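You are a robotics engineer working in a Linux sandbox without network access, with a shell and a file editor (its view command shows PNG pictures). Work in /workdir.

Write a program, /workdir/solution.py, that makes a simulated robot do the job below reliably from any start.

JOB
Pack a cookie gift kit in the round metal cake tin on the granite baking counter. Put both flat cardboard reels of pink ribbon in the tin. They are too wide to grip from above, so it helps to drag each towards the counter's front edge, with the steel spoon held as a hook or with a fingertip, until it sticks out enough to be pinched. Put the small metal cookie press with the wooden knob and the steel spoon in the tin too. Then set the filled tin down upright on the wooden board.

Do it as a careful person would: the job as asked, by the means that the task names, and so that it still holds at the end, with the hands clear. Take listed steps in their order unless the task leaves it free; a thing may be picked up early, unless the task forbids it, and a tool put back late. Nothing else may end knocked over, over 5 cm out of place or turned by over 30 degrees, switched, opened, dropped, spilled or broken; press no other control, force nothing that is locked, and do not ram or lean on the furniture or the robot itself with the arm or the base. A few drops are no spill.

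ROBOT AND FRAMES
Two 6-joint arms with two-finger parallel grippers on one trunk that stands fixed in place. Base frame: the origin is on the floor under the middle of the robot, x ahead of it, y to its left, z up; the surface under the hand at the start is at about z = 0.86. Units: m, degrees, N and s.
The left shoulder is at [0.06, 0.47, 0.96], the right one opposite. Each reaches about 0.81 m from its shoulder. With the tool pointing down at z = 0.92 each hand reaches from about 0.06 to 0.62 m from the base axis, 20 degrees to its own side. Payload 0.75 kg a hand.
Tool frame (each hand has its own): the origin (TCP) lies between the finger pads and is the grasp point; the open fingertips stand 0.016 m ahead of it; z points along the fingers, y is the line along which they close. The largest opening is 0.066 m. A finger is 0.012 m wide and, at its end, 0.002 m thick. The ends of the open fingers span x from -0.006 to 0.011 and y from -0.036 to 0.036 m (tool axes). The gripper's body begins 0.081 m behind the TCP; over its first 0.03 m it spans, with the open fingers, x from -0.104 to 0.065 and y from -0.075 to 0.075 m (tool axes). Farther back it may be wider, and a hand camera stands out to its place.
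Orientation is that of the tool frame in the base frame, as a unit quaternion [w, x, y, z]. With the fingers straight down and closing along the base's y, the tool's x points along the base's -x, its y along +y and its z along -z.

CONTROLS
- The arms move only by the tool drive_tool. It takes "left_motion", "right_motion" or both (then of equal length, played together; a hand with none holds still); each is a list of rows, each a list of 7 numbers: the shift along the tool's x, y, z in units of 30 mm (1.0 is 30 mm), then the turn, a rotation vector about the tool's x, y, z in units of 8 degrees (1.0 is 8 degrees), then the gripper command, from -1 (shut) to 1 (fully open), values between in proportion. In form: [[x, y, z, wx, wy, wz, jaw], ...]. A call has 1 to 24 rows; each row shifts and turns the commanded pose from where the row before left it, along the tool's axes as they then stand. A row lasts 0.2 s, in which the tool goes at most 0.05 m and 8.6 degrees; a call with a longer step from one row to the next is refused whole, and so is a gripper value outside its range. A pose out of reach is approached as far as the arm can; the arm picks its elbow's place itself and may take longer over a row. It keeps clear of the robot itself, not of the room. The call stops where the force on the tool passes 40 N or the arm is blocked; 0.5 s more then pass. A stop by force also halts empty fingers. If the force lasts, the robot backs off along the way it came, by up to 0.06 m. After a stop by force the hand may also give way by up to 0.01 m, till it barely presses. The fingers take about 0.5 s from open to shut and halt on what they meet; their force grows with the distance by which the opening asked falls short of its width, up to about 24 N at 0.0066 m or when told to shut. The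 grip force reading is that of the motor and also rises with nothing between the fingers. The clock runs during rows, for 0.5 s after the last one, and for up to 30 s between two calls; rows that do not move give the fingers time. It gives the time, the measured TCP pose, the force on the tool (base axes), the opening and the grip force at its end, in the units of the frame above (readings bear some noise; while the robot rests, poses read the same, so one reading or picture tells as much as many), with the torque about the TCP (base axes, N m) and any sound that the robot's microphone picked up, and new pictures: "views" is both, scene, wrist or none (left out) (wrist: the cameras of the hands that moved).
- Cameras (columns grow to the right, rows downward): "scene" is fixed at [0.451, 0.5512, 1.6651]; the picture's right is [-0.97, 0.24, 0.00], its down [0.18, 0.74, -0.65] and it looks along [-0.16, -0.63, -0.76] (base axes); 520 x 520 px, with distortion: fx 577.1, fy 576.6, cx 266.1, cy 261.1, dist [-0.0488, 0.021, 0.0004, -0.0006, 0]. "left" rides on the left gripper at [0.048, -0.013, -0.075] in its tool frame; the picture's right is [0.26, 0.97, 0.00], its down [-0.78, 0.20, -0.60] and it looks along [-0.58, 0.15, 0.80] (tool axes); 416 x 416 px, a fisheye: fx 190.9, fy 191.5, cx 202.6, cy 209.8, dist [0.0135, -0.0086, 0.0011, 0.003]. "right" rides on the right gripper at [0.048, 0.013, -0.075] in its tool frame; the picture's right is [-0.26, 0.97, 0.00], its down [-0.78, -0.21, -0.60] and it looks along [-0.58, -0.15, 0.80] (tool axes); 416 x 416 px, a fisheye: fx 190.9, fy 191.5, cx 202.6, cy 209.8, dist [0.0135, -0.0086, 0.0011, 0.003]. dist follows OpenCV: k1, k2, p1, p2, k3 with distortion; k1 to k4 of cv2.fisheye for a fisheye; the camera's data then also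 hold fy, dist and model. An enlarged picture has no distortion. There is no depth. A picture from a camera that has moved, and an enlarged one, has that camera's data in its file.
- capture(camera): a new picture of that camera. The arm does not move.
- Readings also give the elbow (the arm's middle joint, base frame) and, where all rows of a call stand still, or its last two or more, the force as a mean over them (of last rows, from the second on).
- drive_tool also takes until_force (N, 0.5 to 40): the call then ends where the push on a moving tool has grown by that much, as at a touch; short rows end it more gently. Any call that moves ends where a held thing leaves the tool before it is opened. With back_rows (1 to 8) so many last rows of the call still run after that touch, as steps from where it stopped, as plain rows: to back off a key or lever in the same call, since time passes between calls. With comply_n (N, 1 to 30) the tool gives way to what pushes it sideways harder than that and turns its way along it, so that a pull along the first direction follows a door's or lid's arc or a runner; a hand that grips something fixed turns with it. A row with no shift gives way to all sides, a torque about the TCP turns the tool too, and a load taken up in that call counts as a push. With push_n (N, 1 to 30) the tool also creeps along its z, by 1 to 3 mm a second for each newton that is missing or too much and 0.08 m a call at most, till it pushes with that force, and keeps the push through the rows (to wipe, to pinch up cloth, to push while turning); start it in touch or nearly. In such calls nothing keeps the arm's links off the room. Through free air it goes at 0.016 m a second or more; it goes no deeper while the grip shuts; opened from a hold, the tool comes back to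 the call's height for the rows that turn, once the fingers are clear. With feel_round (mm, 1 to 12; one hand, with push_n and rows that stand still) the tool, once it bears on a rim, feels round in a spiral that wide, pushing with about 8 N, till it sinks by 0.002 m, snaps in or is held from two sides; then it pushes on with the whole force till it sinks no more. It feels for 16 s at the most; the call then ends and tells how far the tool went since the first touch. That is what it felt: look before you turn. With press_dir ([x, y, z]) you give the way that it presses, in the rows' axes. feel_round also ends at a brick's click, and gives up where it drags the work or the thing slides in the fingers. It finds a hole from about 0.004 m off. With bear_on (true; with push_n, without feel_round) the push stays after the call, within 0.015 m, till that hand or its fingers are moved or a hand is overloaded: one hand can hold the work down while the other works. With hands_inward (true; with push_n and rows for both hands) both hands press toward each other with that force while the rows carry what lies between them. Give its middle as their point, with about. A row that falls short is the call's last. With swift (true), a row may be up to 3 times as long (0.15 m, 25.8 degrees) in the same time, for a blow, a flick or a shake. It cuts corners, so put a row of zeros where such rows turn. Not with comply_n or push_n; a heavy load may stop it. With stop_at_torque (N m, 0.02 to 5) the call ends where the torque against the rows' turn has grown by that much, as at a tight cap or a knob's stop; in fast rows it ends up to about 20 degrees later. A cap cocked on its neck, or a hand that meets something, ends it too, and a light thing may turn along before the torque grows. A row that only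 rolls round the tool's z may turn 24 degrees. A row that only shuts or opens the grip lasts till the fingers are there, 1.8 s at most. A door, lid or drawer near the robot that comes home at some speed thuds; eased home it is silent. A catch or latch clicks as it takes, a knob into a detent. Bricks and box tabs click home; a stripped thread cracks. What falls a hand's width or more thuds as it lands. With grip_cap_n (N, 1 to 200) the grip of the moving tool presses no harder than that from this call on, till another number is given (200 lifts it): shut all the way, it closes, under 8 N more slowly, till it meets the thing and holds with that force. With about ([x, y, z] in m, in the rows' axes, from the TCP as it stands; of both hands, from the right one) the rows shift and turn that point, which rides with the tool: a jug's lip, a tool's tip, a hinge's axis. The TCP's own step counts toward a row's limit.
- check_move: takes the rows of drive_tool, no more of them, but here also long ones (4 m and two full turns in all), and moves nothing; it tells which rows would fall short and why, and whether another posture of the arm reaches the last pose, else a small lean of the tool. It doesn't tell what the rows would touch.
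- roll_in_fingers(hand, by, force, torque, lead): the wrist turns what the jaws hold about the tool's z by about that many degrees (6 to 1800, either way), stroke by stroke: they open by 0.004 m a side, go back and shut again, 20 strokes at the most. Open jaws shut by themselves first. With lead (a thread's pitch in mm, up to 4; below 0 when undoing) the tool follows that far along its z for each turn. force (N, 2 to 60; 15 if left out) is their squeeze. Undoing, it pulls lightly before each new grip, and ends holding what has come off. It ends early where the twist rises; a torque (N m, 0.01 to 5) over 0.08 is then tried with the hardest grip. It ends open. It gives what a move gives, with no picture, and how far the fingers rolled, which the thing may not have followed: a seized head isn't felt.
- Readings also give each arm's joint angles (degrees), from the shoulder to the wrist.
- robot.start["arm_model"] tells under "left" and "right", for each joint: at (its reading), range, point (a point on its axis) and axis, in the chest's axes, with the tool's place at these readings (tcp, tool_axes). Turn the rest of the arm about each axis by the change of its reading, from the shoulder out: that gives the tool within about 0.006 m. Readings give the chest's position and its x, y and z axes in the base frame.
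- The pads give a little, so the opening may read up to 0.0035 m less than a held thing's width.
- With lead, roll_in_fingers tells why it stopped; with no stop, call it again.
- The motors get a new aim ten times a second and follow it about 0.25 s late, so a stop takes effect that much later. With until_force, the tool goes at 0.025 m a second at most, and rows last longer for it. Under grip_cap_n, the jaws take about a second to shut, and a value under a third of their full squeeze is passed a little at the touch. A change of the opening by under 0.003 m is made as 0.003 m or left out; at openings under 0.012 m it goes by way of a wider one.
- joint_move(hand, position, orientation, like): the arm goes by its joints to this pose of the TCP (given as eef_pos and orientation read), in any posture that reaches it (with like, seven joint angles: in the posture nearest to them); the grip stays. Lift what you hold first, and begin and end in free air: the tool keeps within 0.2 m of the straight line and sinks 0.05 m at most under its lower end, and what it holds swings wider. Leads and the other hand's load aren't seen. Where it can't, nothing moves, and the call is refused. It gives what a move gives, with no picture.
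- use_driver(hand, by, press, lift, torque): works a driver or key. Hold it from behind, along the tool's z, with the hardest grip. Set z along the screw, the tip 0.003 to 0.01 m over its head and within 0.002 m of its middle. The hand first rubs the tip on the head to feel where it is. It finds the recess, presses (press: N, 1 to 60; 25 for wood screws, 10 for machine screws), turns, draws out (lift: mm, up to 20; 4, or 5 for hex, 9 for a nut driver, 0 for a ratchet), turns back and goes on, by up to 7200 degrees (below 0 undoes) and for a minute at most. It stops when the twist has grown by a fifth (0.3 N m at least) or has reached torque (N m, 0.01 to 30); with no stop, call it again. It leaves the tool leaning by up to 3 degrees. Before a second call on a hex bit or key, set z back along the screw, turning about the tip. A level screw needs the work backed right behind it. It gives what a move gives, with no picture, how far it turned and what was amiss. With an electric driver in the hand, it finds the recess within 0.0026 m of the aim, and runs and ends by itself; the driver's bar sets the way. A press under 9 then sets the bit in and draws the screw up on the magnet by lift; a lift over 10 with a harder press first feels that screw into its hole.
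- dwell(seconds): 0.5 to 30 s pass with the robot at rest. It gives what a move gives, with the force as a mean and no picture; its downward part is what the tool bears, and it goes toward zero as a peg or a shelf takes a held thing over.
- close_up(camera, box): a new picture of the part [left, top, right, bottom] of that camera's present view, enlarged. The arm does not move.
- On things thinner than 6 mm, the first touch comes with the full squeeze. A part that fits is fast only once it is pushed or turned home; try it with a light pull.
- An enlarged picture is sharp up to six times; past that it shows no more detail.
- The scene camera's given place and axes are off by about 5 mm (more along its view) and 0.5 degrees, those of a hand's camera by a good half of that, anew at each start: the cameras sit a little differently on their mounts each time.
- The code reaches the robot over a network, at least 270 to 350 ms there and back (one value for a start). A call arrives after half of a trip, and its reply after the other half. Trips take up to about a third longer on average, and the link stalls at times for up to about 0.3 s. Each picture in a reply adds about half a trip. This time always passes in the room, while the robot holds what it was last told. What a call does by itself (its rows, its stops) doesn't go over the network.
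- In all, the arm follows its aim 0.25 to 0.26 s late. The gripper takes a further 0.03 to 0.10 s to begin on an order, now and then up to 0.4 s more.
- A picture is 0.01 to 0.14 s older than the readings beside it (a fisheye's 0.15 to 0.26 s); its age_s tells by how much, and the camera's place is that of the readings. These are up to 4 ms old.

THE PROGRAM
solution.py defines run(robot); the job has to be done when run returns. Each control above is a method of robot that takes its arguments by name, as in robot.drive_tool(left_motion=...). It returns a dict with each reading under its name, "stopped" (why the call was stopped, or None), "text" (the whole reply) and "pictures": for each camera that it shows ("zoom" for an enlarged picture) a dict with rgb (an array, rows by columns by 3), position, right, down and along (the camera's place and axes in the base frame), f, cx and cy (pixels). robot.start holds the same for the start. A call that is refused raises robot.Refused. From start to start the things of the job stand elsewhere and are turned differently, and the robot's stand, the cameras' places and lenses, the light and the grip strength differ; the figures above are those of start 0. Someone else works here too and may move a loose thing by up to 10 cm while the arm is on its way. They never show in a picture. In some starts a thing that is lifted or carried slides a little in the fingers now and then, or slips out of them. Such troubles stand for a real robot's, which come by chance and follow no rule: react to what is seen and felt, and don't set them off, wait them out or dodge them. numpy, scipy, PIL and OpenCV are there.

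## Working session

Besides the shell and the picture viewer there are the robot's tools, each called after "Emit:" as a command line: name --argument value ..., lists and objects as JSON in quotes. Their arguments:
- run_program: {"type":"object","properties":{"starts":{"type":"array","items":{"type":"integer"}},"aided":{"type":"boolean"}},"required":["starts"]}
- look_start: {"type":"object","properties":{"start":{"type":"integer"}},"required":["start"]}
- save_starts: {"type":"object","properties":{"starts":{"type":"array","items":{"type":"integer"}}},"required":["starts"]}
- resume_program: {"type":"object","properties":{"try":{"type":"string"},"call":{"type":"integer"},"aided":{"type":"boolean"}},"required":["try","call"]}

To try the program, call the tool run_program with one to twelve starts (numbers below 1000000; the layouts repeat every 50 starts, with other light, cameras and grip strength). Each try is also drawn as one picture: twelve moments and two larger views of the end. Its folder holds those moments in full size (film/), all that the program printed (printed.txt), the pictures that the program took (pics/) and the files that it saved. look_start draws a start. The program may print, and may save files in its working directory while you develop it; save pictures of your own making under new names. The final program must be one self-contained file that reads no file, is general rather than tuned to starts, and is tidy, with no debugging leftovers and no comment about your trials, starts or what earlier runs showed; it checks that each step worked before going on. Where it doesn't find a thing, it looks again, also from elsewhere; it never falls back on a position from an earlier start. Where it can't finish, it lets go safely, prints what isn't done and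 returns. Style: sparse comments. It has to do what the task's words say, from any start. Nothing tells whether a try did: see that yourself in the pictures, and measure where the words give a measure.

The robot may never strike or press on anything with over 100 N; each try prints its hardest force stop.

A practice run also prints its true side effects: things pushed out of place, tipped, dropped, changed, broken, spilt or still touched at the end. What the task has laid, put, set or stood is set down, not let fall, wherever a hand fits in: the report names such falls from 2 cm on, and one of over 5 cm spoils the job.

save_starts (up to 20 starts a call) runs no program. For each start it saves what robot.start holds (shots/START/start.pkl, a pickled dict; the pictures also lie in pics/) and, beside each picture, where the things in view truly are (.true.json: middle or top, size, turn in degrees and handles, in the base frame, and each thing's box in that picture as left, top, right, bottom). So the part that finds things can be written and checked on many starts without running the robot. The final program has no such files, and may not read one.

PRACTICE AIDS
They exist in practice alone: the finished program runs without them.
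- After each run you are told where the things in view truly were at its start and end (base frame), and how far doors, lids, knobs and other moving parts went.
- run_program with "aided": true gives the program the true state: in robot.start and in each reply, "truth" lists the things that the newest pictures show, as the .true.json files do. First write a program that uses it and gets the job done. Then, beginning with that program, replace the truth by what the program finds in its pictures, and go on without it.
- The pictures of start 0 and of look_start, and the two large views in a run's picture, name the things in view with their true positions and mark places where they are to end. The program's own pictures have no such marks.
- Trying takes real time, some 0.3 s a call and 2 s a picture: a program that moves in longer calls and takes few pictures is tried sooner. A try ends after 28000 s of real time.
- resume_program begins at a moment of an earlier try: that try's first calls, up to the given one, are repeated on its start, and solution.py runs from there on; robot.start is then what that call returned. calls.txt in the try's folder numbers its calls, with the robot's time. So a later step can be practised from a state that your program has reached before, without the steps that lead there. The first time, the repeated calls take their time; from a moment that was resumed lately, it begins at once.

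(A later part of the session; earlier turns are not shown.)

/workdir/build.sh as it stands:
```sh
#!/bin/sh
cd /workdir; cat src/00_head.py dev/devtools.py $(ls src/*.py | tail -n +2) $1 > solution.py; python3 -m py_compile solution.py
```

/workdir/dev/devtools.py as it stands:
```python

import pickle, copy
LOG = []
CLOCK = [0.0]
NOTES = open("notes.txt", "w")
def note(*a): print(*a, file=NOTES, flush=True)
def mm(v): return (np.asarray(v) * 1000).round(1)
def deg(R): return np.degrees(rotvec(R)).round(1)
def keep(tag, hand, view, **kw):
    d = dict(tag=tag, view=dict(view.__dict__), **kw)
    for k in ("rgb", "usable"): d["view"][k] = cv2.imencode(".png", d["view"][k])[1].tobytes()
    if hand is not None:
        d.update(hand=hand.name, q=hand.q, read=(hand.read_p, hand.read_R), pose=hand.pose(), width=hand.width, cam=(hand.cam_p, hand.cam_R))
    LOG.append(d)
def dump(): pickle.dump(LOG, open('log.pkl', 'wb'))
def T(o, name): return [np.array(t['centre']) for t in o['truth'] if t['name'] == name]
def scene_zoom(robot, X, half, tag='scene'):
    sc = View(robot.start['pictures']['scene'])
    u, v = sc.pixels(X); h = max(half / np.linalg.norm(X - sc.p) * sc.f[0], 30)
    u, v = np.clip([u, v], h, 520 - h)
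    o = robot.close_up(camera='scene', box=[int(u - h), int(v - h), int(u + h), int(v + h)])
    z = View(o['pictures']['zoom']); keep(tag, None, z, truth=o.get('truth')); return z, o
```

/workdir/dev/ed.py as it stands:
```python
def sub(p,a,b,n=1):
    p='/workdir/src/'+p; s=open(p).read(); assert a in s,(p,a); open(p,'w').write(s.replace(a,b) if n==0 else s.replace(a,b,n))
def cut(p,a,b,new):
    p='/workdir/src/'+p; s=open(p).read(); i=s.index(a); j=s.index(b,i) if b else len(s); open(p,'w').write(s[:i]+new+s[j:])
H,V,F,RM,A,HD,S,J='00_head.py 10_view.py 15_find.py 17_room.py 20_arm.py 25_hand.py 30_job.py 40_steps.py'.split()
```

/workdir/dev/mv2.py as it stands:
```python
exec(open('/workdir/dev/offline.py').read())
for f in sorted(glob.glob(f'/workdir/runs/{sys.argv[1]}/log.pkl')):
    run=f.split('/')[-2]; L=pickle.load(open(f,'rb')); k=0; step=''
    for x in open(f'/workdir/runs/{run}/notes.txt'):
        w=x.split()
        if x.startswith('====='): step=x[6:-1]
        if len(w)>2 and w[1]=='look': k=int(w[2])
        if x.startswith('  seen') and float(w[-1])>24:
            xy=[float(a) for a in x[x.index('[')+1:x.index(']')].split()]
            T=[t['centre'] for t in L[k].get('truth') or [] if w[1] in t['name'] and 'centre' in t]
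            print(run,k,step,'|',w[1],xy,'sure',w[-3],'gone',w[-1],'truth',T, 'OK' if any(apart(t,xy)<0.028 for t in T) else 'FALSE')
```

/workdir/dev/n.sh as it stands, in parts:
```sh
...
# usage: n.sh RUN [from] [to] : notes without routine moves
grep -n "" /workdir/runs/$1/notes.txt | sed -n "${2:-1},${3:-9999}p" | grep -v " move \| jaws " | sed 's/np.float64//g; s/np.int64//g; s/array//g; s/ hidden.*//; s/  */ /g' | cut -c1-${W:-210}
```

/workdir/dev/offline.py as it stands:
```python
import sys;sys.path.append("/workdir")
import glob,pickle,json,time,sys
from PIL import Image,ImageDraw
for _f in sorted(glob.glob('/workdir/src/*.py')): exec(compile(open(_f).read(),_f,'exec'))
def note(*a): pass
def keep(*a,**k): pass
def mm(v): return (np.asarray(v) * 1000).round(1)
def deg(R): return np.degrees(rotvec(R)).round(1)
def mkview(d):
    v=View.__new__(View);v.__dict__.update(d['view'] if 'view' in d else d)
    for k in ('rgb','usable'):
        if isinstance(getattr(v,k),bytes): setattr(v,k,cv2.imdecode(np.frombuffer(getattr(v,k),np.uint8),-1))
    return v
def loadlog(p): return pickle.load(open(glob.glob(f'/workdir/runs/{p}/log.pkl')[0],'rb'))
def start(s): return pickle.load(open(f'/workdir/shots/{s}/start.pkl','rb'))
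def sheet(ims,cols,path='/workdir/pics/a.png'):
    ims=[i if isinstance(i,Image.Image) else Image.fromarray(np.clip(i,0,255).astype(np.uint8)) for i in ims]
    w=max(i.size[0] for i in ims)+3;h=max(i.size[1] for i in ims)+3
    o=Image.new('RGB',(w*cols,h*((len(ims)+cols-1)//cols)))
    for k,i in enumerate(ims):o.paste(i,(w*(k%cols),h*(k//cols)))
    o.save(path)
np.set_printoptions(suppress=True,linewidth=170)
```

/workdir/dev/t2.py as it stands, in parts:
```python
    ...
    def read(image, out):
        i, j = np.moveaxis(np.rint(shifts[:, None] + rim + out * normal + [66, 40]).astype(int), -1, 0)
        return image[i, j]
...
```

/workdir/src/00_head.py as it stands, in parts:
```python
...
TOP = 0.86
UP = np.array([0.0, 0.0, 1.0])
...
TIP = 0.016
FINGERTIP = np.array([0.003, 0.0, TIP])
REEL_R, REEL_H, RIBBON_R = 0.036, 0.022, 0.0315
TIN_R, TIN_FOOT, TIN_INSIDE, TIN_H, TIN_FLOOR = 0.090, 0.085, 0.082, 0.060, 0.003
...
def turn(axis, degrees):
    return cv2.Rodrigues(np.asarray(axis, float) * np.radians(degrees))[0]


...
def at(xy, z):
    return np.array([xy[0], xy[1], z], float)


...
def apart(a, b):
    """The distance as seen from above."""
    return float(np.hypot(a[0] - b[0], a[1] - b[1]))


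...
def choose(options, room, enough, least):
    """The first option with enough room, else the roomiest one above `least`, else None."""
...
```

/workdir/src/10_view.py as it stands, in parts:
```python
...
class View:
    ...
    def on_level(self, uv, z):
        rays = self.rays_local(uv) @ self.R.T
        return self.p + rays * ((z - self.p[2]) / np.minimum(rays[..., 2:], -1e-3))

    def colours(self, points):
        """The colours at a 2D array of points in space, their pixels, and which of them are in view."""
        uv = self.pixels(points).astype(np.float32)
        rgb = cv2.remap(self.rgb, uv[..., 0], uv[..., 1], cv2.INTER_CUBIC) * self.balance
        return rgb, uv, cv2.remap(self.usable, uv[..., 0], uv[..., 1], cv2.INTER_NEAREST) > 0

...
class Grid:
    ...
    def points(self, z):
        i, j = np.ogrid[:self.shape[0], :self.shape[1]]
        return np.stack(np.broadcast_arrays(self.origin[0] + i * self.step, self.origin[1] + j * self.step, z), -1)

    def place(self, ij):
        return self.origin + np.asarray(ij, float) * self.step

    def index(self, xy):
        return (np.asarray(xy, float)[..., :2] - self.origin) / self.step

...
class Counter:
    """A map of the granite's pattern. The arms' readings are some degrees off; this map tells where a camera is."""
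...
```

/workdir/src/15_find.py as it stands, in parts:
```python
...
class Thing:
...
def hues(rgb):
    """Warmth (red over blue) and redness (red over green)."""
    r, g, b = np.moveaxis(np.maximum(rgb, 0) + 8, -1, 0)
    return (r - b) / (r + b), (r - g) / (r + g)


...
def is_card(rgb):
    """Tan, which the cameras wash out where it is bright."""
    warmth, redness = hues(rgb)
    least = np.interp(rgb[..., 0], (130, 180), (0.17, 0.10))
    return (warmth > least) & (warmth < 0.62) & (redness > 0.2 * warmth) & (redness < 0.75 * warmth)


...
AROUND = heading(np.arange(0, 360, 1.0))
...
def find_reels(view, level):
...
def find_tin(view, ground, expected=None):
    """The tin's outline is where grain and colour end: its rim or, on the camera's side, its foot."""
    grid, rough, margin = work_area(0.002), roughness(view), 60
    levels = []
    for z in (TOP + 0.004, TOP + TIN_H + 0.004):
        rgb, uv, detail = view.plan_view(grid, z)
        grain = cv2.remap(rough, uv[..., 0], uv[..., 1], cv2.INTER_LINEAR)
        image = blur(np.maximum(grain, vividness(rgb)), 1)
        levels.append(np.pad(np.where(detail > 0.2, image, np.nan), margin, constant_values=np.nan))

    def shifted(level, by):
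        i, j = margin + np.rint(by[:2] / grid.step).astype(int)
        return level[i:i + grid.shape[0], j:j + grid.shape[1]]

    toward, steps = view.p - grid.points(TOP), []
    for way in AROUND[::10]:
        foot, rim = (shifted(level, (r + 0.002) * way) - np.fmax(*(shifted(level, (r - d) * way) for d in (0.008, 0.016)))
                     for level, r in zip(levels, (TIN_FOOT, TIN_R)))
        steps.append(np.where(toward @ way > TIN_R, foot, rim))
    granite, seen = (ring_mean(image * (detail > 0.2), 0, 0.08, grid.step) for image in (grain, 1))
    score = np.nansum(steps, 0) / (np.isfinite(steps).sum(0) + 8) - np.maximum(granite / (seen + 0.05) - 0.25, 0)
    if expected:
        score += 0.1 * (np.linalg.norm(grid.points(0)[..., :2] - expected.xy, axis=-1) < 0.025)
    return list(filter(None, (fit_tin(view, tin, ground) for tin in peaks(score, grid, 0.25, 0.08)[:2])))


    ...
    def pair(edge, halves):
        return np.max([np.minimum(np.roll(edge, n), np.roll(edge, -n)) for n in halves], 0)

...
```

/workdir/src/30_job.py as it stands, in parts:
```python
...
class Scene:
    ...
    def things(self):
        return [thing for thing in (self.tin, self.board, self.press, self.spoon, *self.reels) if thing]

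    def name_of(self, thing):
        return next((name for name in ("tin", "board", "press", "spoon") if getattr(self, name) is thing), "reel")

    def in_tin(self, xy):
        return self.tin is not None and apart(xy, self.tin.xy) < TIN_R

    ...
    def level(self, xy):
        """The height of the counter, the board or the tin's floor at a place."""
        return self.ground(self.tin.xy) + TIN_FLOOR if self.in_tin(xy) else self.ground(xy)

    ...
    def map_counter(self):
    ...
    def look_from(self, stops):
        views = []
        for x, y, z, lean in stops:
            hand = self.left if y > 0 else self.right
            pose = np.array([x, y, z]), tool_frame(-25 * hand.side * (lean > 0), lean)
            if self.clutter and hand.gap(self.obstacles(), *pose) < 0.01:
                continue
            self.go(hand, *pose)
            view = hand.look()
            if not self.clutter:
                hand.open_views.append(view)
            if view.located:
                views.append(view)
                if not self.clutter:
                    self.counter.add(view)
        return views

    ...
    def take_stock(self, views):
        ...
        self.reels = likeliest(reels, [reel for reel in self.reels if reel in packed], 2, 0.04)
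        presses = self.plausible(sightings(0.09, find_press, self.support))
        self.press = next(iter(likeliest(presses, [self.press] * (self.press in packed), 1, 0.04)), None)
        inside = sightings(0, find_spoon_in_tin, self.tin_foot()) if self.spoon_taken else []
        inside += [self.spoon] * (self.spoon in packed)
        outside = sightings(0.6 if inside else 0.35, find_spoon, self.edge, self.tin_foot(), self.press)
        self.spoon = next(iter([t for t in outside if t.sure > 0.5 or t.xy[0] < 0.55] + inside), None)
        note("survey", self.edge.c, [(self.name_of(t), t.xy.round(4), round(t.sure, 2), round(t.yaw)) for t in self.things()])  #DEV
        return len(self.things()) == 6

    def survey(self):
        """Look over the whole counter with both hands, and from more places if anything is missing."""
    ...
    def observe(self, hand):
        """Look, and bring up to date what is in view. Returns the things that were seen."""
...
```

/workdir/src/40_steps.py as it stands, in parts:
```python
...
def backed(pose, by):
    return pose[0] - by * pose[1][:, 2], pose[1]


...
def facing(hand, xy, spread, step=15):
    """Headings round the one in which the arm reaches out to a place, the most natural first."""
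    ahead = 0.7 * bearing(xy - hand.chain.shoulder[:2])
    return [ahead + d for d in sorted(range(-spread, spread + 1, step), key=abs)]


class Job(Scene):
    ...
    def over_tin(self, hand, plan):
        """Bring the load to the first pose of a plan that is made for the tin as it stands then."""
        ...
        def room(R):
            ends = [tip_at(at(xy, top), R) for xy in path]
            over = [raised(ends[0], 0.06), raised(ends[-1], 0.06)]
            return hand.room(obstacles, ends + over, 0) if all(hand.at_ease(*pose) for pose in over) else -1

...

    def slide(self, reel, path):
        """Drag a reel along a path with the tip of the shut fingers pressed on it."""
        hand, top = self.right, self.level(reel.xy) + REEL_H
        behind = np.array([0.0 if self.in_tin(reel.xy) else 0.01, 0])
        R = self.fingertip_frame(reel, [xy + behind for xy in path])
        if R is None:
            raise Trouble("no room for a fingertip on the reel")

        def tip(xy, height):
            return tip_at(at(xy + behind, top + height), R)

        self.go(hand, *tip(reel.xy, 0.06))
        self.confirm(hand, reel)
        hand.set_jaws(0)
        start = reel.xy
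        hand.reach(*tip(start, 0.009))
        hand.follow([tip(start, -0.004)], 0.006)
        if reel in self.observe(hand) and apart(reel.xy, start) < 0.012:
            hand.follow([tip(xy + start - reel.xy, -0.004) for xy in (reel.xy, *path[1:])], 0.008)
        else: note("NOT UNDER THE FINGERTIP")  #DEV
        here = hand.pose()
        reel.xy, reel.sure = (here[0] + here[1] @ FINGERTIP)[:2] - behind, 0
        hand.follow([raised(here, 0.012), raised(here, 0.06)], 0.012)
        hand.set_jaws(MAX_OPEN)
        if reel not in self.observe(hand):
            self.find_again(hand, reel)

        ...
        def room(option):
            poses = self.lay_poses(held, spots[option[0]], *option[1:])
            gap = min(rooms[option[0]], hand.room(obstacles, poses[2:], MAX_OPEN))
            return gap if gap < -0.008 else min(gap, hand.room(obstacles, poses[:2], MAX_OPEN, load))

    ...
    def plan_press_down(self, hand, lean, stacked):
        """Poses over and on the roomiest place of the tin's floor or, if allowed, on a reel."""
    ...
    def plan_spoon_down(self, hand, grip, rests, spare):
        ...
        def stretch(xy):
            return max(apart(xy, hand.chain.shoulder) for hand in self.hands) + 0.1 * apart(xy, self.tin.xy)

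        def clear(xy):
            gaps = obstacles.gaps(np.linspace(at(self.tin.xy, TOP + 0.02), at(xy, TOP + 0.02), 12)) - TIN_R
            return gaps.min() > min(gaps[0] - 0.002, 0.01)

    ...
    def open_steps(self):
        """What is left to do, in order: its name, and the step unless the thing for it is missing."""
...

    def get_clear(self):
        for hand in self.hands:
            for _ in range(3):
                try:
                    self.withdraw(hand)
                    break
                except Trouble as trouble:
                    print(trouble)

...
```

```bash
cd /workdir; grep -n -B4 "NOT UNDER" runs/020*/notes.txt | cut -c1-190; n=$(grep -n "the press in the tin" runs/020_start1/notes.txt | head -1 | cut -d: -f1); m=$(grep -n "the spoon in the tin" runs/020_start1/notes.txt | head -1 | cut -d: -f1); sed -n "$n,${m}p" runs/020_start1/notes.txt | sed 's/ hidden.*//; s/  */ /g;s/np.float64//g;s/array//g' | cut -c1-330 | grep -A32 "^press right\|^press left" | head -60; python3 dev/mv2.py '020*' | cut -c1-200
```

```text
runs/020_start0/notes.txt-175-right move [ 0.4882 -0.1487  0.9103] err [-0.8 -0.8  3.5] [ 0.3 -0.  -0.2] F [2.7 0.4 6.7] w 0.0 19.0
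runs/020_start0/notes.txt-176-right move [ 0.4882 -0.1487  0.9103] err [ 0.3 -0.9 -0.3] [-0.2 -0.1 -0.1] F [-14.5 -12.   -0.8] w 0.0 18.7
runs/020_start0/notes.txt-177-right move [ 0.4882 -0.1487  0.8973] err [ 0.8 -0.   6.2] [ 0.3 -0.7  0.2] F [ 9.2  5.7 18.2] w 0.0 19.0
runs/020_start0/notes.txt-178-right look 28 97 pos [ 0.4894 -0.1479  0.903 ] surprise [ 0.1  0.6 -0.6] [ 0.3 -0.3  0.3] hidden [-6.9 -3.4  2. ] [ 0.7 -1.9 -0.4]
runs/020_start0/notes.txt:179:NOT UNDER THE FINGERTIP
--
runs/020_start0/notes.txt-195-right move [ 0.5354 -0.2118  0.9097] err [-0.7 -2.2 -2.7] [-0.5  0.2 -0.3] F [-6.6 -2.7  2.8] w 0.0 16.4
runs/020_start0/notes.txt-196-right move [ 0.5354 -0.2118  0.9097] err [0.6 2.  1.1] [ 0.4 -0.2 -0.1] F [-17.2 -10.   -1.3] w 0.0 16.8
runs/020_start0/notes.txt-197-right move [ 0.5354 -0.2118  0.8967] err [0.4 0.7 4.6] [ 0.4 -0.4  0.1] F [10.   5.5 15.6] w 0.0 17.5
runs/020_start0/notes.txt-198-right look 31 130 pos [ 0.5356 -0.2107  0.9015] surprise [-0.6  0.2  0.2] [-0.2 -0.1  0.2] hidden [-7.4 -6.   2.2] [-0.  -1.5 -0.2]
runs/020_start0/notes.txt:199:NOT UNDER THE FINGERTIP
--
runs/020_start0/notes.txt-212-right move [ 0.4874 -0.1481  0.9103] err [-0.9  2.7  3.6] [ 0.8 -0.6 -0.3] F [0.6 1.9 5.6] w 0.0 18.9
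runs/020_start0/notes.txt-213-right move [ 0.4874 -0.1481  0.9103] err [0.7 1.5 0.3] [-0.   0.1 -0.3] F [-17.  -12.9  -2.5] w 0.0 18.8
runs/020_start0/notes.txt-214-right move [ 0.4874 -0.1481  0.8973] err [0.2 0.  6.3] [ 0.3 -0.3  0.4] F [ 4.7  5.1 13.3] w 0.0 19.1
runs/020_start0/notes.txt-215-right look 34 105 pos [ 0.4878 -0.148   0.9038] surprise [0.  0.1 0.2] [ 0.  -0.1  0.3] hidden [-6.9 -3.8  2.7] [ 0.6 -1.9 -0.3]
runs/020_start0/notes.txt:216:NOT UNDER THE FINGERTIP
--
runs/020_start0/notes.txt-229-right jaws 0 w 0.0 19.0 pos [ 0.5374 -0.2172  0.9607] F [-11.1  -7.6  -0.2]
runs/020_start0/notes.txt-230-right move [ 0.5361 -0.2118  0.9097] err [-0.5 -1.   0.1] [0.  0.4 0.1] F [3.1 0.5 6.3] w 0.0 18.4
runs/020_start0/notes.txt-231-right move [ 0.5361 -0.2118  0.8967] err [ 0.6 -0.   4.8] [-0.1 -0.7  0.2] F [11.1  5.  15.9] w 0.0 18.8
runs/020_start0/notes.txt-232-right look 37 131 pos [ 0.5362 -0.2116  0.9014] surprise [-0.9  0.  -0. ] [-0.1 -0.2  0.1] hidden [-7.4 -6.2  2.2] [ 0.  -1.5 -0.2]
runs/020_start0/notes.txt:233:NOT UNDER THE FINGERTIP
--
runs/020_start2/notes.txt-167-right jaws 0 w 0.0 21.7 pos [ 0.5122 -0.095   0.9615] F [-4.1 -1.3  2.4]
runs/020_start2/notes.txt-168-right move [ 0.5117 -0.0923  0.9098] err [ 0.8 -0.9  1.2] [ 0.1 -0.1 -0.4] F [3.6 1.4 6.7] w 0.0 21.5
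runs/020_start2/notes.txt-169-right move [ 0.5117 -0.0923  0.8968] err [1.9 1.4 8.1] [ 0.8 -0.7  0.1] F [ 1.1  1.4 12.2] w 0.0 21.8
runs/020_start2/notes.txt-170-right look 28 69 pos [ 0.5141 -0.0914  0.9066] surprise [ 0.3 -0.7  1.7] [-0.6 -0.1 -0.1] hidden [-0.9  2.4  1.7] [-2.3 -0.3  0.3]
runs/020_start2/notes.txt:171:NOT UNDER THE FINGERTIP
--
runs/020_start2/notes.txt-185-right move [ 0.5504 -0.1556  0.9097] err [-0.1 -1.   1.3] [ 0.1 -0.1  0.4] F [4.2 2.  5.8] w 0.0 22.3
runs/020_start2/notes.txt-186-right move [ 0.5504 -0.1556  0.8967] err [1.6 0.1 5.7] [ 0.2 -0.3 -0.2] F [ 2.8  2.  12.7] w 0.0 22.4
runs/020_start2/notes.txt-187-right look 31 144 pos [ 0.5523 -0.1554  0.9021] surprise [ 0.2 -0.2 -0.2] [-0.1 -0.1 -0.2] hidden [-0.1  2.1  0.4] [-1.8 -0.4  0.1]
runs/020_start2/notes.txt-188-  seen tin [ 0.5294 -0.1261] 0 0.08 gone 0.3
runs/020_start2/notes.txt:189:NOT UNDER THE FINGERTIP
--
runs/020_start2/notes.txt-204-right move [ 0.5137 -0.0903  0.9098] err [-0.8  0.6 -1.8] [ 0.2 -0.1 -0.1] F [-6.4 -3.6  1.3] w 0.0 21.6
runs/020_start2/notes.txt-205-right move [ 0.5137 -0.0903  0.9098] err [-0.5  0.1 -0.9] [-0.2  0.3 -0.1] F [-12.4 -10.3   0.3] w 0.0 21.3
runs/020_start2/notes.txt-206-right move [ 0.5137 -0.0903  0.8968] err [2.1 1.1 7.7] [ 0.6 -0.8  0.2] F [ 6.3  5.4 12.1] w 0.0 22.2
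runs/020_start2/notes.txt-207-right look 34 67 pos [ 0.5157 -0.0886  0.9033] surprise [-0.3  0.5 -1.2] [ 0.1 -0.4 -0.6] hidden [-1.7  4.2 -1.6] [-1.7 -0.6 -0.2]
runs/020_start2/notes.txt:208:NOT UNDER THE FINGERTIP
--
runs/020_start3/notes.txt-113-right jaws 0 w 0.0 25.7 pos [ 0.4988 -0.1995  0.9636] F [-4.3 -2.9  1.4]
runs/020_start3/notes.txt-114-right move [ 0.4982 -0.1989  0.91  ] err [-1.2  0.1 -1.4] [ 0.2 -0.   0.1] F [2.4 2.5 5.4] w 0.0 26.1
runs/020_start3/notes.txt-115-right move [ 0.4982 -0.1989  0.897 ] err [ 0.6 -0.1  4.4] [-0.  -0.3 -0.3] F [-9.6 -6.4  6.7] w 0.0 25.5
runs/020_start3/notes.txt-116-right look 21 84 pos [ 0.5    -0.1986  0.9011] surprise [ 1.   0.5 -0.3] [-0.3  0.2 -0.4] hidden [-9.8 14.8  0.2] [ 3.3 -0.1 -2.3]
runs/020_start3/notes.txt:117:NOT UNDER THE FINGERTIP
press left 18
right move [ 0.1 -0.27 1.12] err [0.9 1. 4.7] [ 1.1 -0.6 -0.2] F [2.3 9.8 6.8] w 0.0659 0.0
left move [0.4285 0.078 0.9516] err [-2. -0.2 -1.9] [ 0.2 0.3 -0. ] F [-13.9 13.7 -3.3] w 0.0659 0.1
left look 31 123 pos [0.4284 0.0766 0.9487] surprise [-0. 0.2 -1.3] [-0.4 -0.2 0.1]
 seen reel [ 0.3667 -0.1135] 0 0.07 gone 1.2
 seen press [0.4427 0.0699] 0 0.47 gone 1.7
left jaws 0.044 w 0.0441 0.0 pos [0.4291 0.0763 0.9489] F [-13.5 14.4 -3.7]
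left move [0.4355 0.0745 0.9231] err [ 1.2 -2.3 1.3] [-0.4 -0.1 0.1] F [ 2.8 -4.2 5.8] w 0.0441 0.1
left move [0.4355 0.0745 0.9231] err [ 1.5 1.8 -0.2] [0.5 0. 0.4] F [ 14.2 -16.3 0.3] w 0.0441 0.0
left move [0.4355 0.0745 0.9231] err [ 0.9 0.4 -1.1] [ 0.2 0.1 -0.1] F [ 13.8 -16.4 0.5] w 0.0441 0.1
left move [0.4433 0.0695 0.8946] err [-0.5 0.5 1.3] [-0.2 -0.1 -0.3] F [-10.4 9.7 0.3] w 0.0441 0.1
left jaws 0 w 0.0175 33.3 pos [0.4432 0.0698 0.8957] F [-15. 16.1 0.1]
left move [0.4433 0.0695 0.9246] err [ 0.4 1.7 -7.1] [ 0.6 0.3 -0.2] F [ -2.3 0.8 -10. ] w 0.0183 31.1
left look 32 103 pos [0.4436 0.0708 0.919 ] surprise [-0.3 -0.3 -0.1] [-0. -0.2 -0. ]
press down left 18 8.6 None None
press down left 18 8.6 ((([ 0.33544103, -0.06021072]), 0.003), -45.079393706821136) 5.0
left move [ 0.3359 -0.0607 0.9976] err [ 2.9 -1.1 -7.8] [0.9 0.2 0.1] F [ 18.3 -34.1 8.5] w 0.0175 33.4
left RESYNC [ 0.04048341 -2.31567968 2.60638974 0.06997546 -1.61830171 0.16095124]
left look 33 136 pos [ 0.3391 -0.0621 0.9907] surprise [ 0.4 -0.3 0.7] [ 0.1 0.2 -0.1]
 seen tin [ 0.3292 -0.0934] 0 0.19 gone 0.4
left move [ 0.3359 -0.0607 0.9876] err [0.4 0.3 0.6] [-0.4 -0.3 0.2] F [ 16.5 -32.7 6.7] w 0.0175 33.2
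left move [ 0.3359 -0.0607 0.9476] err [-0.8 1. 5.9] [-0.2 -0.2 -0.2] F [-2.8 5.2 1.7] w 0.0175 33.1
left move [ 0.3359 -0.0607 0.9476] err [ 0. -0.6 1.1] [-0.2 -0.3 -0.2] F [ 3.5 -6.1 6.2] w 0.0175 32.7
left move [ 0.3359 -0.0607 0.9186] err [-0.7 -0.6 3. ] [-0.4 -0.1 0.1] F [-5.5 12.4 1.5] w 0.0175 33.1
left jaws 0.04 w 0.0398 0.0 pos [ 0.3348 -0.061 0.9175] F [ 1. -2.8 4.9]
left move [ 0.3359 -0.0607 0.9946] err [-1.2 0.9 -1.6] [0.1 0.3 0.1] F [-8.6 17.1 -2.8] w 0.0398 0.1
left jaws 0.066 w 0.0659 0.0 pos [ 0.3355 -0.0609 0.9899] F [ 0.1 -0.7 2. ]
left move [0.3261 0.014 1.0173] err [-0.4 -1. -1.9] [-0.2 0.4 0. ] F [ 11.2 -21.3 4.9] w 0.0659 0.1
left look 34 120 pos [0.3254 0.0142 1.0151] surprise [-0.2 0.7 0.1] [0.4 0.4 0.2]
 seen tin [ 0.3294 -0.0932] 0 0.25 gone 0.3
 seen reel [ 0.3676 -0.1152] 0 0.19 gone 0.9
 seen reel [ 0.3356 -0.05 ] 0 0.29 gone 2.3
left move [0.3093 0.0318 1.0873] err [-0.3 2.5 -0.6] [ 0.1 -0.1 0.4] F [-0.6 1.9 -9.4] w 0.0659 0.1
020_start0 56 the tin on the board | reel [0.5156, 0.156] sure 0.29 gone 26.2 truth [[0.451, 0.17, 0.886], [0.52, 0.164, 0.886]] OK
```

```bash
cd /workdir && cat > dev/t1.py <<'E'
exec(open('/workdir/dev/offline.py').read())
ims=[]
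for f in sorted(glob.glob('/workdir/runs/020*/log.pkl')):
    run=f.split('/')[-2]; L=loadlog(run)
    for k,d in enumerate(L):
        if d['tag']=='look' and d['width']<0.0005 and d['pose'][0][2]<0.91:
            v=mkview(d); p,R=d['pose']; tip=p+R@FINGERTIP; intin=tip[0]>0.42
            xy=tip[:2]-[0.0 if intin else 0.01,0]
            def frac(xy):
                rgb,_,seen=v.colours(at(xy,TOP+REEL_H+0.003*intin)+AROUND[::5,None]*np.array([0.02,0.024,0.028])[:,None])
                return round(float(is_card(rgb)[seen].mean()),2),round(float(seen.mean()),2)
            print(run,k,intin,frac(xy),[frac(xy+0.025*w)[0] for w in AROUND[::90,:2]],[round(t.sure,2) for t in find_reels(v,lambda xy:TOP+0.003*intin) if apart(t.xy,xy)<0.012])
            if len(ims)<8: ims.append(v.rgb)
sheet(ims,4)
E
python3 dev/t1.py
```

```text
020_start0 8 False (1.0, 0.62) [1.0, 0.41, 0.51, 0.46] [np.float64(0.6)]
020_start0 15 False (1.0, 0.62) [1.0, 0.43, 0.53, 0.47] [np.float64(0.54)]
020_start0 18 True (1.0, 0.5) [0.72, 0.96, 0.38, 0.41] [np.float64(0.54)]
020_start0 21 True (1.0, 0.5) [0.98, 0.92, 0.35, 0.8] [np.float64(0.49)]
020_start0 28 True (1.0, 0.51) [1.0, 0.65, 0.66, 0.59] []
020_start0 31 True (0.48, 0.49) [0.25, 0.0, 0.56, 0.36] []
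020_start0 34 True (1.0, 0.51) [1.0, 0.6, 0.65, 0.64] []
020_start0 37 True (0.52, 0.49) [0.28, 0.0, 0.53, 0.35] []
020_start1 8 False (1.0, 0.64) [1.0, 0.42, 0.56, 0.45] [np.float64(0.57)]
020_start1 15 False (1.0, 0.64) [1.0, 0.43, 0.55, 0.46] [np.float64(0.59)]
020_start1 18 True (1.0, 0.56) [1.0, 0.54, 0.51, 0.37] [np.float64(0.4)]
020_start1 25 True (1.0, 0.57) [0.78, 0.68, 0.65, 0.7] [np.float64(0.35)]
020_start11 8 False (1.0, 0.62) [1.0, 0.45, 0.55, 0.5] [np.float64(0.59)]
020_start11 17 False (1.0, 0.62) [1.0, 0.45, 0.55, 0.49] [np.float64(0.59)]
020_start11 20 True (1.0, 0.48) [0.74, 1.0, 0.38, 0.4] [np.float64(0.58)]
020_start11 23 True (1.0, 0.49) [1.0, 1.0, 0.35, 0.75] [np.float64(0.51)]
020_start11 30 True (1.0, 0.48) [1.0, 0.86, 0.51, 0.51] [np.float64(0.32)]
020_start2 8 False (1.0, 0.64) [1.0, 0.43, 0.56, 0.48] [np.float64(0.59)]
020_start2 15 False (1.0, 0.63) [1.0, 0.44, 0.53, 0.46] [np.float64(0.59)]
020_start2 18 True (1.0, 0.53) [1.0, 0.49, 0.5, 0.36] [np.float64(0.41)]
020_start2 21 True (1.0, 0.51) [1.0, 0.45, 0.49, 0.79] [np.float64(0.41)]
020_start2 28 True (0.08, 0.57) [0.46, 0.03, 0.12, 0.12] []
020_start2 31 True (0.56, 0.5) [0.31, 0.0, 0.56, 0.47] []
020_start2 34 True (0.03, 0.53) [0.56, 0.06, 0.17, 0.15] []
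020_start2 37 True (1.0, 0.51) [1.0, 0.88, 0.53, 0.82] [np.float64(0.33)]
020_start3 8 False (1.0, 0.62) [1.0, 0.41, 0.56, 0.45] [np.float64(0.6)]
020_start3 15 False (1.0, 0.62) [1.0, 0.41, 0.51, 0.47] [np.float64(0.57)]
020_start3 18 True (1.0, 0.5) [0.73, 0.91, 0.34, 0.4] [np.float64(0.53)]
020_start3 21 True (1.0, 0.5) [0.98, 0.91, 0.34, 0.83] []
020_start3 28 True (1.0, 0.49) [1.0, 0.83, 0.49, 0.54] [np.float64(0.28)]
020_start9 8 False (1.0, 0.62) [1.0, 0.44, 0.59, 0.48] [np.float64(0.59)]
020_start9 17 False (1.0, 0.62) [1.0, 0.43, 0.53, 0.49] [np.float64(0.57)]
020_start9 20 True (1.0, 0.49) [1.0, 0.58, 0.43, 0.37] [np.float64(0.56)]
020_start9 27 True (1.0, 0.48) [nan, 0.73, 0.57, 0.61] [np.float64(0.37)]/workdir/dev/t1.py:11: RuntimeWarning: Mean of empty slice.
  return round(float(is_card(rgb)[seen].mean()),2),round(float(seen.mean()),2)
numpy/_core/_methods.py:144: RuntimeWarning: invalid value encountered in scalar divide
  ret = ret.dtype.type(ret / rcount)
```

View /workdir/pics/a.png

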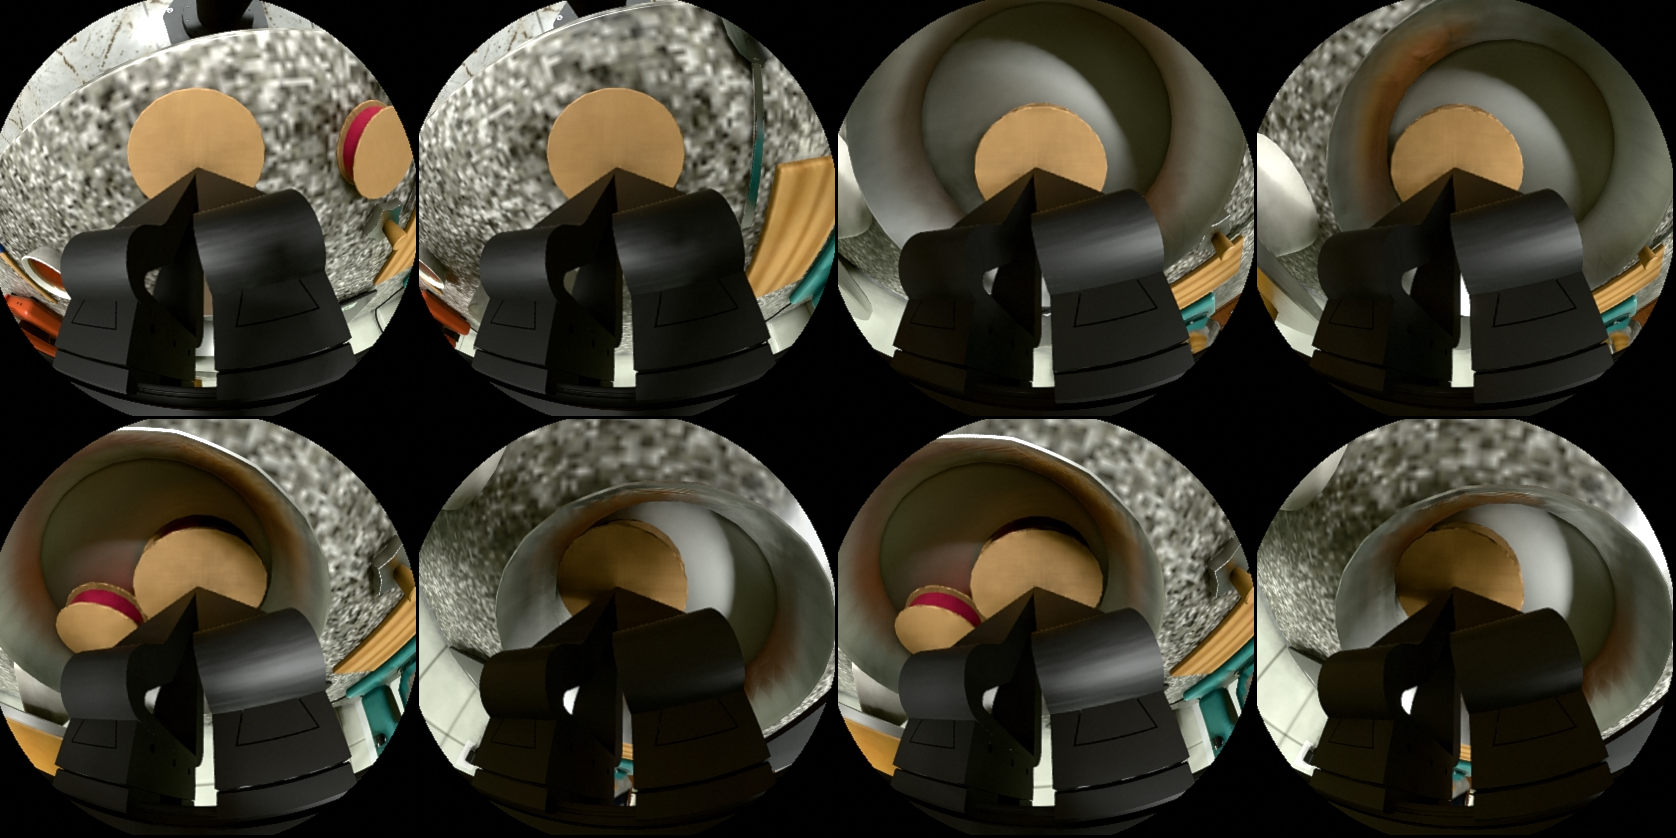

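```bash
cd /workdir && cat > /tmp/e.py <<'E'
exec(open('/workdir/dev/ed.py').read())
sub(J,'''        if reel in self.observe(hand) and apart(reel.xy, start) < 0.012:
''','''        if self.in_tin(start) or self.under_fingertip(reel):
''')
sub(J,'''    def slide(self, reel, path):''','''    def under_fingertip(self, reel):
        """Whether the reel still lies where it was; in the hand's shadow, only its colour may show."""
        xy = reel.xy
        if reel in self.observe(self.right):
            return apart(reel.xy, xy) < 0.012
        rgb, _, seen = self.view.colours(at(xy, self.level(xy) + REEL_H) + 0.024 * AROUND[:, None])
        return (hues(rgb[seen])[0] > 0.12).sum() > 0.8 * seen.sum()

    def slide(self, reel, path):''')
E
python3 /tmp/e.py; ./build.sh; cat > build_final.sh <<'E'
#!/bin/sh
cd /workdir; cat src/*.py | grep -v '#DEV$' > ${1:-solution.py}; python3 -m py_compile ${1:-solution.py}
E
chmod +x build_final.sh; ./build_final.sh /tmp/final.py; grep -n "note(\|LOG\|keep(\|dump(\|mm(\|deg(" /tmp/final.py; awk 'length>120{print FILENAME": "FNR": "length}' /tmp/final.py | wc -l; python3 -m pyflakes /tmp/final.py 2>&1 | head; wc /tmp/final.py; awk 'length>120{print FNR": "$0}' /tmp/final.py
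```

```text
12
python3.13: No module named pyflakes
 2055 12016 99814 /tmp/final.py
303:             if agree.sum() >= max(20, 0.4 * len(agree)) and np.linalg.eigvalsh(np.cov(places[agree, :2].T))[0] > 0.012 ** 2:
512:         foot, rim = (shifted(level, (r + 0.002) * way) - np.fmax(*(shifted(level, (r - d) * way) for d in (0.008, 0.016)))
666:         score = pair(edge[:, 30:].mean(1), range(2, 6)) + 0.6 * np.maximum(pair(edge[:, :26].mean(1), range(4, 8)), smooth)
836:         balls += [(x, y, z, 0.01) for z in ((-0.091, -0.11, -0.13) if abs(y) > 0.06 or not -0.09 < x < 0.05 else (-0.091,))]
852:     OUTLINE = [((-0.0211, 0.0383, -0.04), (-0.0011, 0.0329, TIP), 14), ((-0.0011, 0.0329, TIP), (0.0082, 0.0329, TIP), 8),
993:             return [(p0 + t * (p1 - p0), turn(axis, t * size) @ R0 @ turn(UP, t * roll)) for t in np.arange(1, n + 1) / n]
1655:         options = [(i, yaw, lean) for i in np.argsort(-rooms)[:20] for yaw in facing(hand, spots[i], 75) for lean in (30, 20, 10)]
1740:         best = choose(itertools.product(places, facing(hand, self.tin.xy, 135)), room, min(rooms.max(), 0.008) + 0.001 + stacked, 0.004)
1775:         over, down = self.over_tin(hand, lambda: self.plan_press_down(hand, lean, False) or self.plan_press_down(hand, lean, True))
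1833:             if hand.room(obstacles, (pose, backed(pose, 0.08)), 0.026) > 0.005 and self.plan_spoon_down(hand, grip, rests, spare):
1948:         """Move the tin along the counter to where both hands reach it better. Returns whether there was such a place."""
1959:         goals = [xy for xy in sorted(spots[rooms > 0.02], key=stretch) if stretch(xy) < stretch(self.tin.xy) - 0.015 and clear(xy)]
```

```bash
cd /workdir && cat > /tmp/e.py <<'E'
exec(open('/workdir/dev/ed.py').read())
sub(V,'''            if agree.sum() >= max(20, 0.4 * len(agree)) and np.linalg.eigvalsh(np.cov(places[agree, :2].T))[0] > 0.012 ** 2:
                return int(agree.sum())
''','''            enough = agree.sum() >= max(20, 0.4 * len(agree))
            if enough and np.linalg.eigvalsh(np.cov(places[agree, :2].T))[0] > 0.012 ** 2:
                return int(agree.sum())
''')
cut(F,'''    toward, steps = view.p''','''    granite, seen =''','''    def rise(level, radius, way):
        inner = np.fmax(*(shifted(level, (radius - inset) * way) for inset in (0.008, 0.016)))
        return shifted(level, (radius + 0.002) * way) - inner

    toward = view.p - grid.points(TOP)
    steps = [np.where(toward @ way > TIN_R, rise(levels[0], TIN_FOOT, way), rise(levels[1], TIN_R, way))
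             for way in AROUND[::10]]
''')
sub(F,'''        score = pair(edge[:, 30:].mean(1), range(2, 6)) + 0.6 * np.maximum(pair(edge[:, :26].mean(1), range(4, 8)), smooth)
''','''        outside = np.maximum(pair(edge[:, :26].mean(1), range(4, 8)), smooth)
        score = pair(edge[:, 30:].mean(1), range(2, 6)) + 0.6 * outside
''')
sub(A,'''        balls += [(x, y, z, 0.01) for z in ((-0.091, -0.11, -0.13) if abs(y) > 0.06 or not -0.09 < x < 0.05 else (-0.091,))]
''','''        on_side = abs(y) > 0.06 or not -0.09 < x < 0.05
        balls += [(x, y, z, 0.01) for z in ((-0.091, -0.11, -0.13) if on_side else (-0.091,))]
''')
sub(HD,'''14), ((-0.0011, 0.0329, TIP), (0.0082, 0.0329, TIP), 8),''','''14),
               ((-0.0011, 0.0329, TIP), (0.0082, 0.0329, TIP), 8),''')
sub(HD,'''            return [(p0 + t * (p1 - p0), turn(axis, t * size) @ R0 @ turn(UP, t * roll)) for t in np.arange(1, n + 1) / n]''','''            return [(p0 + t * (p1 - p0), turn(axis, t * size) @ R0 @ turn(UP, t * roll))
                    for t in np.arange(1, n + 1) / n]''')
sub(J,'''        options = [(i, yaw, lean) for i in np.argsort(-rooms)[:20] for yaw in facing(hand, spots[i], 75) for lean in (30, 20, 10)]''','''        options = [(i, yaw, lean) for i in np.argsort(-rooms)[:20]
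                   for yaw in facing(hand, spots[i], 75) for lean in (30, 20, 10)]''')
sub(J,'''        best = choose(itertools.product(places, facing(hand, self.tin.xy, 135)), room, min(rooms.max(), 0.008) + 0.001 + stacked, 0.004)''','''        enough = np.inf if stacked else min(rooms.max(), 0.008) + 0.001
        best = choose(itertools.product(places, facing(hand, self.tin.xy, 135)), room, enough, 0.004)''')
sub(J,'''        over, down = self.over_tin(hand, lambda: self.plan_press_down(hand, lean, False) or self.plan_press_down(hand, lean, True))''','''        _, down = self.over_tin(hand, lambda: self.plan_press_down(hand, lean, False)
                                or self.plan_press_down(hand, lean, True))''')
sub(J,'''            if hand.room(obstacles, (pose, backed(pose, 0.08)), 0.026) > 0.005 and self.plan_spoon_down(hand, grip, rests, spare):''','''            clear = hand.room(obstacles, (pose, backed(pose, 0.08)), 0.026) > 0.005
            if clear and self.plan_spoon_down(hand, grip, rests, spare):''')
sub(J,'''"""Move the tin along the counter to where both hands reach it better. Returns whether there was such a place."""''','''"""Move the tin to where both hands reach it better. Returns whether there was such a place."""''')
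sub(J,'''        goals = [xy for xy in sorted(spots[rooms > 0.02], key=stretch) if stretch(xy) < stretch(self.tin.xy) - 0.015 and clear(xy)]''','''        goals = [xy for xy in sorted(spots[rooms > 0.02], key=stretch)
                 if stretch(xy) < stretch(self.tin.xy) - 0.015 and clear(xy)]''')
cut(J,'''    def get_clear(self):''',None,'''    def attempt(self, action, hand):
        for _ in range(3):
            try:
                return action(hand)
            except (Trouble, self.robot.Refused) as trouble:
                print(trouble)

    def get_clear(self):
        for hand in self.hands:
            self.attempt(self.withdraw, hand)

    def work(self):
        """Take the open steps in order; after a mishap, or while a thing is missing, look everything over anew."""
        failures, known = collections.Counter(), False
        for _ in range(50):
            name = "a look round"
            try:
                if not known:
                    self.survey()
                    known = True
                name, step = next((s for s in self.open_steps() if s[1] and failures[s[0]] < 5), (None, None))
                if step is None:
                    return
                note("=====", name)  #DEV
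                step()
                known = self.complete()
            except Moved as news:
                print(news)
                note("MOVED", news)  #DEV
            except Exception as trouble:
                print("%s: %s" % (name, trouble))
                note("TROUBLE", trouble)  #DEV
                if not isinstance(trouble, Trouble): import traceback; traceback.print_exc(file=NOTES); print("CRASH")  #DEV
                failures[name] += 1
                known = False
                self.get_clear()
                if failures["a look round"] > 2:
                    return


def run(robot):
    job = Job(robot)
    job.work()
    job.get_clear()
    for hand in job.hands:
        job.attempt(job.park, hand)
    left = [name for name, _ in job.open_steps()]
    print("Not done: " + "; ".join(left) if left else "Done.")
    dump()  #DEV
''')
sub(S,'''        return len(self.things()) == 6
''','''        return self.complete()
''')
sub(S,'''    def name_of(self''','''    def complete(self):
        return len(self.things()) == 6

    def name_of(self''')
sub(S,'''        views = []
        for stops in (self.ROUND''','''        if not self.clutter:
            self.map_counter()
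        views = []
        for stops in (self.ROUND''')
E
python3 /tmp/e.py; ./build.sh; ./build_final.sh /tmp/final.py; awk 'length>120{print FNR": "$0}' /tmp/final.py; cat > dev/lint.py <<'E'
import ast,sys,re,collections
src=open(sys.argv[1]).read(); tree=ast.parse(src)
words=collections.Counter(re.findall(r'[A-Za-z_]\w*',src))
for n in ast.walk(tree):
    if isinstance(n,(ast.FunctionDef,ast.ClassDef)) and words[n.name]<2 and not n.name.startswith('__'): print('unused def',n.name)
    if isinstance(n,(ast.Import,ast.ImportFrom)):
        for a in n.names:
            if words[a.asname or a.name]<2: print('unused import',a.name)
    if isinstance(n,ast.FunctionDef):
        st={m.id for m in ast.walk(n) if isinstance(m,ast.Name) and isinstance(m.ctx,ast.Store)}|{a.arg for a in n.args.args}
        ld={m.id for m in ast.walk(n) if isinstance(m,ast.Name) and isinstance(m.ctx,ast.Load)}
        if st-ld-{'_','self'}: print('unused in',n.name,st-ld-{'_','self'})
st={m.attr for m in ast.walk(tree) if isinstance(m,ast.Attribute) and isinstance(m.ctx,ast.Store)}
ld={m.attr for m in ast.walk(tree) if isinstance(m,ast.Attribute) and isinstance(m.ctx,ast.Load)}
print('attrs never read',st-ld, 'consts',[w for w,c in words.items() if w.isupper() and c==1 and len(w)>2])
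E
python3 dev/lint.py /tmp/final.py
```

```text
840:         balls += [(x, y, z, 0.01) for z in ((-0.091, -0.11, -0.13) if abs(y) > 0.06 or not -0.09 < x < 0.05 else (-0.091,))]
856:     OUTLINE = [((-0.0211, 0.0383, -0.04), (-0.0011, 0.0329, TIP), 14), ((-0.0011, 0.0329, TIP), (0.0082, 0.0329, TIP), 8),
997:             return [(p0 + t * (p1 - p0), turn(axis, t * size) @ R0 @ turn(UP, t * roll)) for t in np.arange(1, n + 1) / n]
1659:         options = [(i, yaw, lean) for i in np.argsort(-rooms)[:20] for yaw in facing(hand, spots[i], 75) for lean in (30, 20, 10)]
1744:         best = choose(itertools.product(places, facing(hand, self.tin.xy, 135)), room, min(rooms.max(), 0.008) + 0.001 + stacked, 0.004)
1779:         over, down = self.over_tin(hand, lambda: self.plan_press_down(hand, lean, False) or self.plan_press_down(hand, lean, True))
1837:             if hand.room(obstacles, (pose, backed(pose, 0.08)), 0.026) > 0.005 and self.plan_spoon_down(hand, grip, rests, spare):
1952:         """Move the tin along the counter to where both hands reach it better. Returns whether there was such a place."""
1963:         goals = [xy for xy in sorted(spots[rooms > 0.02], key=stretch) if stretch(xy) < stretch(self.tin.xy) - 0.015 and clear(xy)]
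unused def on_level
unused in pack_reel {'cost'}
unused in pack_press {'over'}
attrs never read set() consts ['INTER_CUBIC', 'TM_CCOEFF_NORMED', 'WARP_INVERSE_MAP']Traceback (most recent call last):
  File "/tmp/e.py", line 20, in <module>
    sub(A,'''        balls += [(x, y, z, 0.01) for z in ((-0.091, -0.11, -0.13) if abs(y) > 0.06 or not -0.09 < x < 0.05 else (-0.091,))]
    ~~~^^^^^^^^^^^^^^^^^^^^^^^^^^^^^^^^^^^^^^^^^^^^^^^^^^^^^^^^^^^^^^^^^^^^^^^^^^^^^^^^^^^^^^^^^^^^^^^^^^^^^^^^^^^^^^^^^^^^^^^^^^^^^^^^^^
    ''','''        on_side = abs(y) > 0.06 or not -0.09 < x < 0.05
    ^^^^^^^^^^^^^^^^^^^^^^^^^^^^^^^^^^^^^^^^^^^^^^^^^^^^^^^^^^^^^^
            balls += [(x, y, z, 0.01) for z in ((-0.091, -0.11, -0.13) if on_side else (-0.091,))]
            ^^^^^^^^^^^^^^^^^^^^^^^^^^^^^^^^^^^^^^^^^^^^^^^^^^^^^^^^^^^^^^^^^^^^^^^^^^^^^^^^^^^^^^
    ''')
    ^^^^
  File "<string>", line 2, in sub
AssertionError: ('/workdir/src/20_arm.py', '        balls += [(x, y, z, 0.01) for z in ((-0.091, -0.11, -0.13) if abs(y) > 0.06 or not -0.09 < x < 0.05 else (-0.091,))]\n')
```

```bash
cd /workdir && python3 - <<'E'
s=open('/tmp/e.py').read()
i=s.index("sub(A,'''        balls +=")
s="exec(open('/workdir/dev/ed.py').read())\n"+s[i:].replace("sub(A,","sub(HD,",1)
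s+='''
cut(V,"    def on_level(","    def colours(","")
sub(J,"        (cost, path), reel = min(ways","        (_, path), reel = min(ways")
sub(J,'note("slide", round(cost, 3), ','note("slide", ')
'''
open('/tmp/e2.py','w').write(s)
E
grep -n "balls += \[(x, y, z, 0.01)" src/*.py | cut -c1-40; grep -n "OUTLINE = " src/*.py | cut -c1-40; python3 /tmp/e2.py; ./build.sh; ./build_final.sh /tmp/final.py; awk 'length>120{print FNR": "$0}' /tmp/final.py; python3 dev/lint.py /tmp/final.py; grep -n "#" /tmp/final.py | grep -v -- "----"
```

```text
src/25_hand.py:22:        balls += [(x, 
src/25_hand.py:38:    OUTLINE = [((-0.02
attrs never read set() consts ['INTER_CUBIC', 'TM_CCOEFF_NORMED', 'WARP_INVERSE_MAP']
295:            # Where little granite shows, stay near the expected pose.
748:        # Tall things may overhang their feet, unless a line of sight passes there.
850:    # How far each joint trails its command while it turns up or down (degrees).
852:    # The outline of an open finger as its camera sees it.
1169:    # Places to look from: x, y, z and lean. The left hand takes those with y > 0.
1363:                # Nothing is moved to the same place twice: that would be a look-alike.
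```

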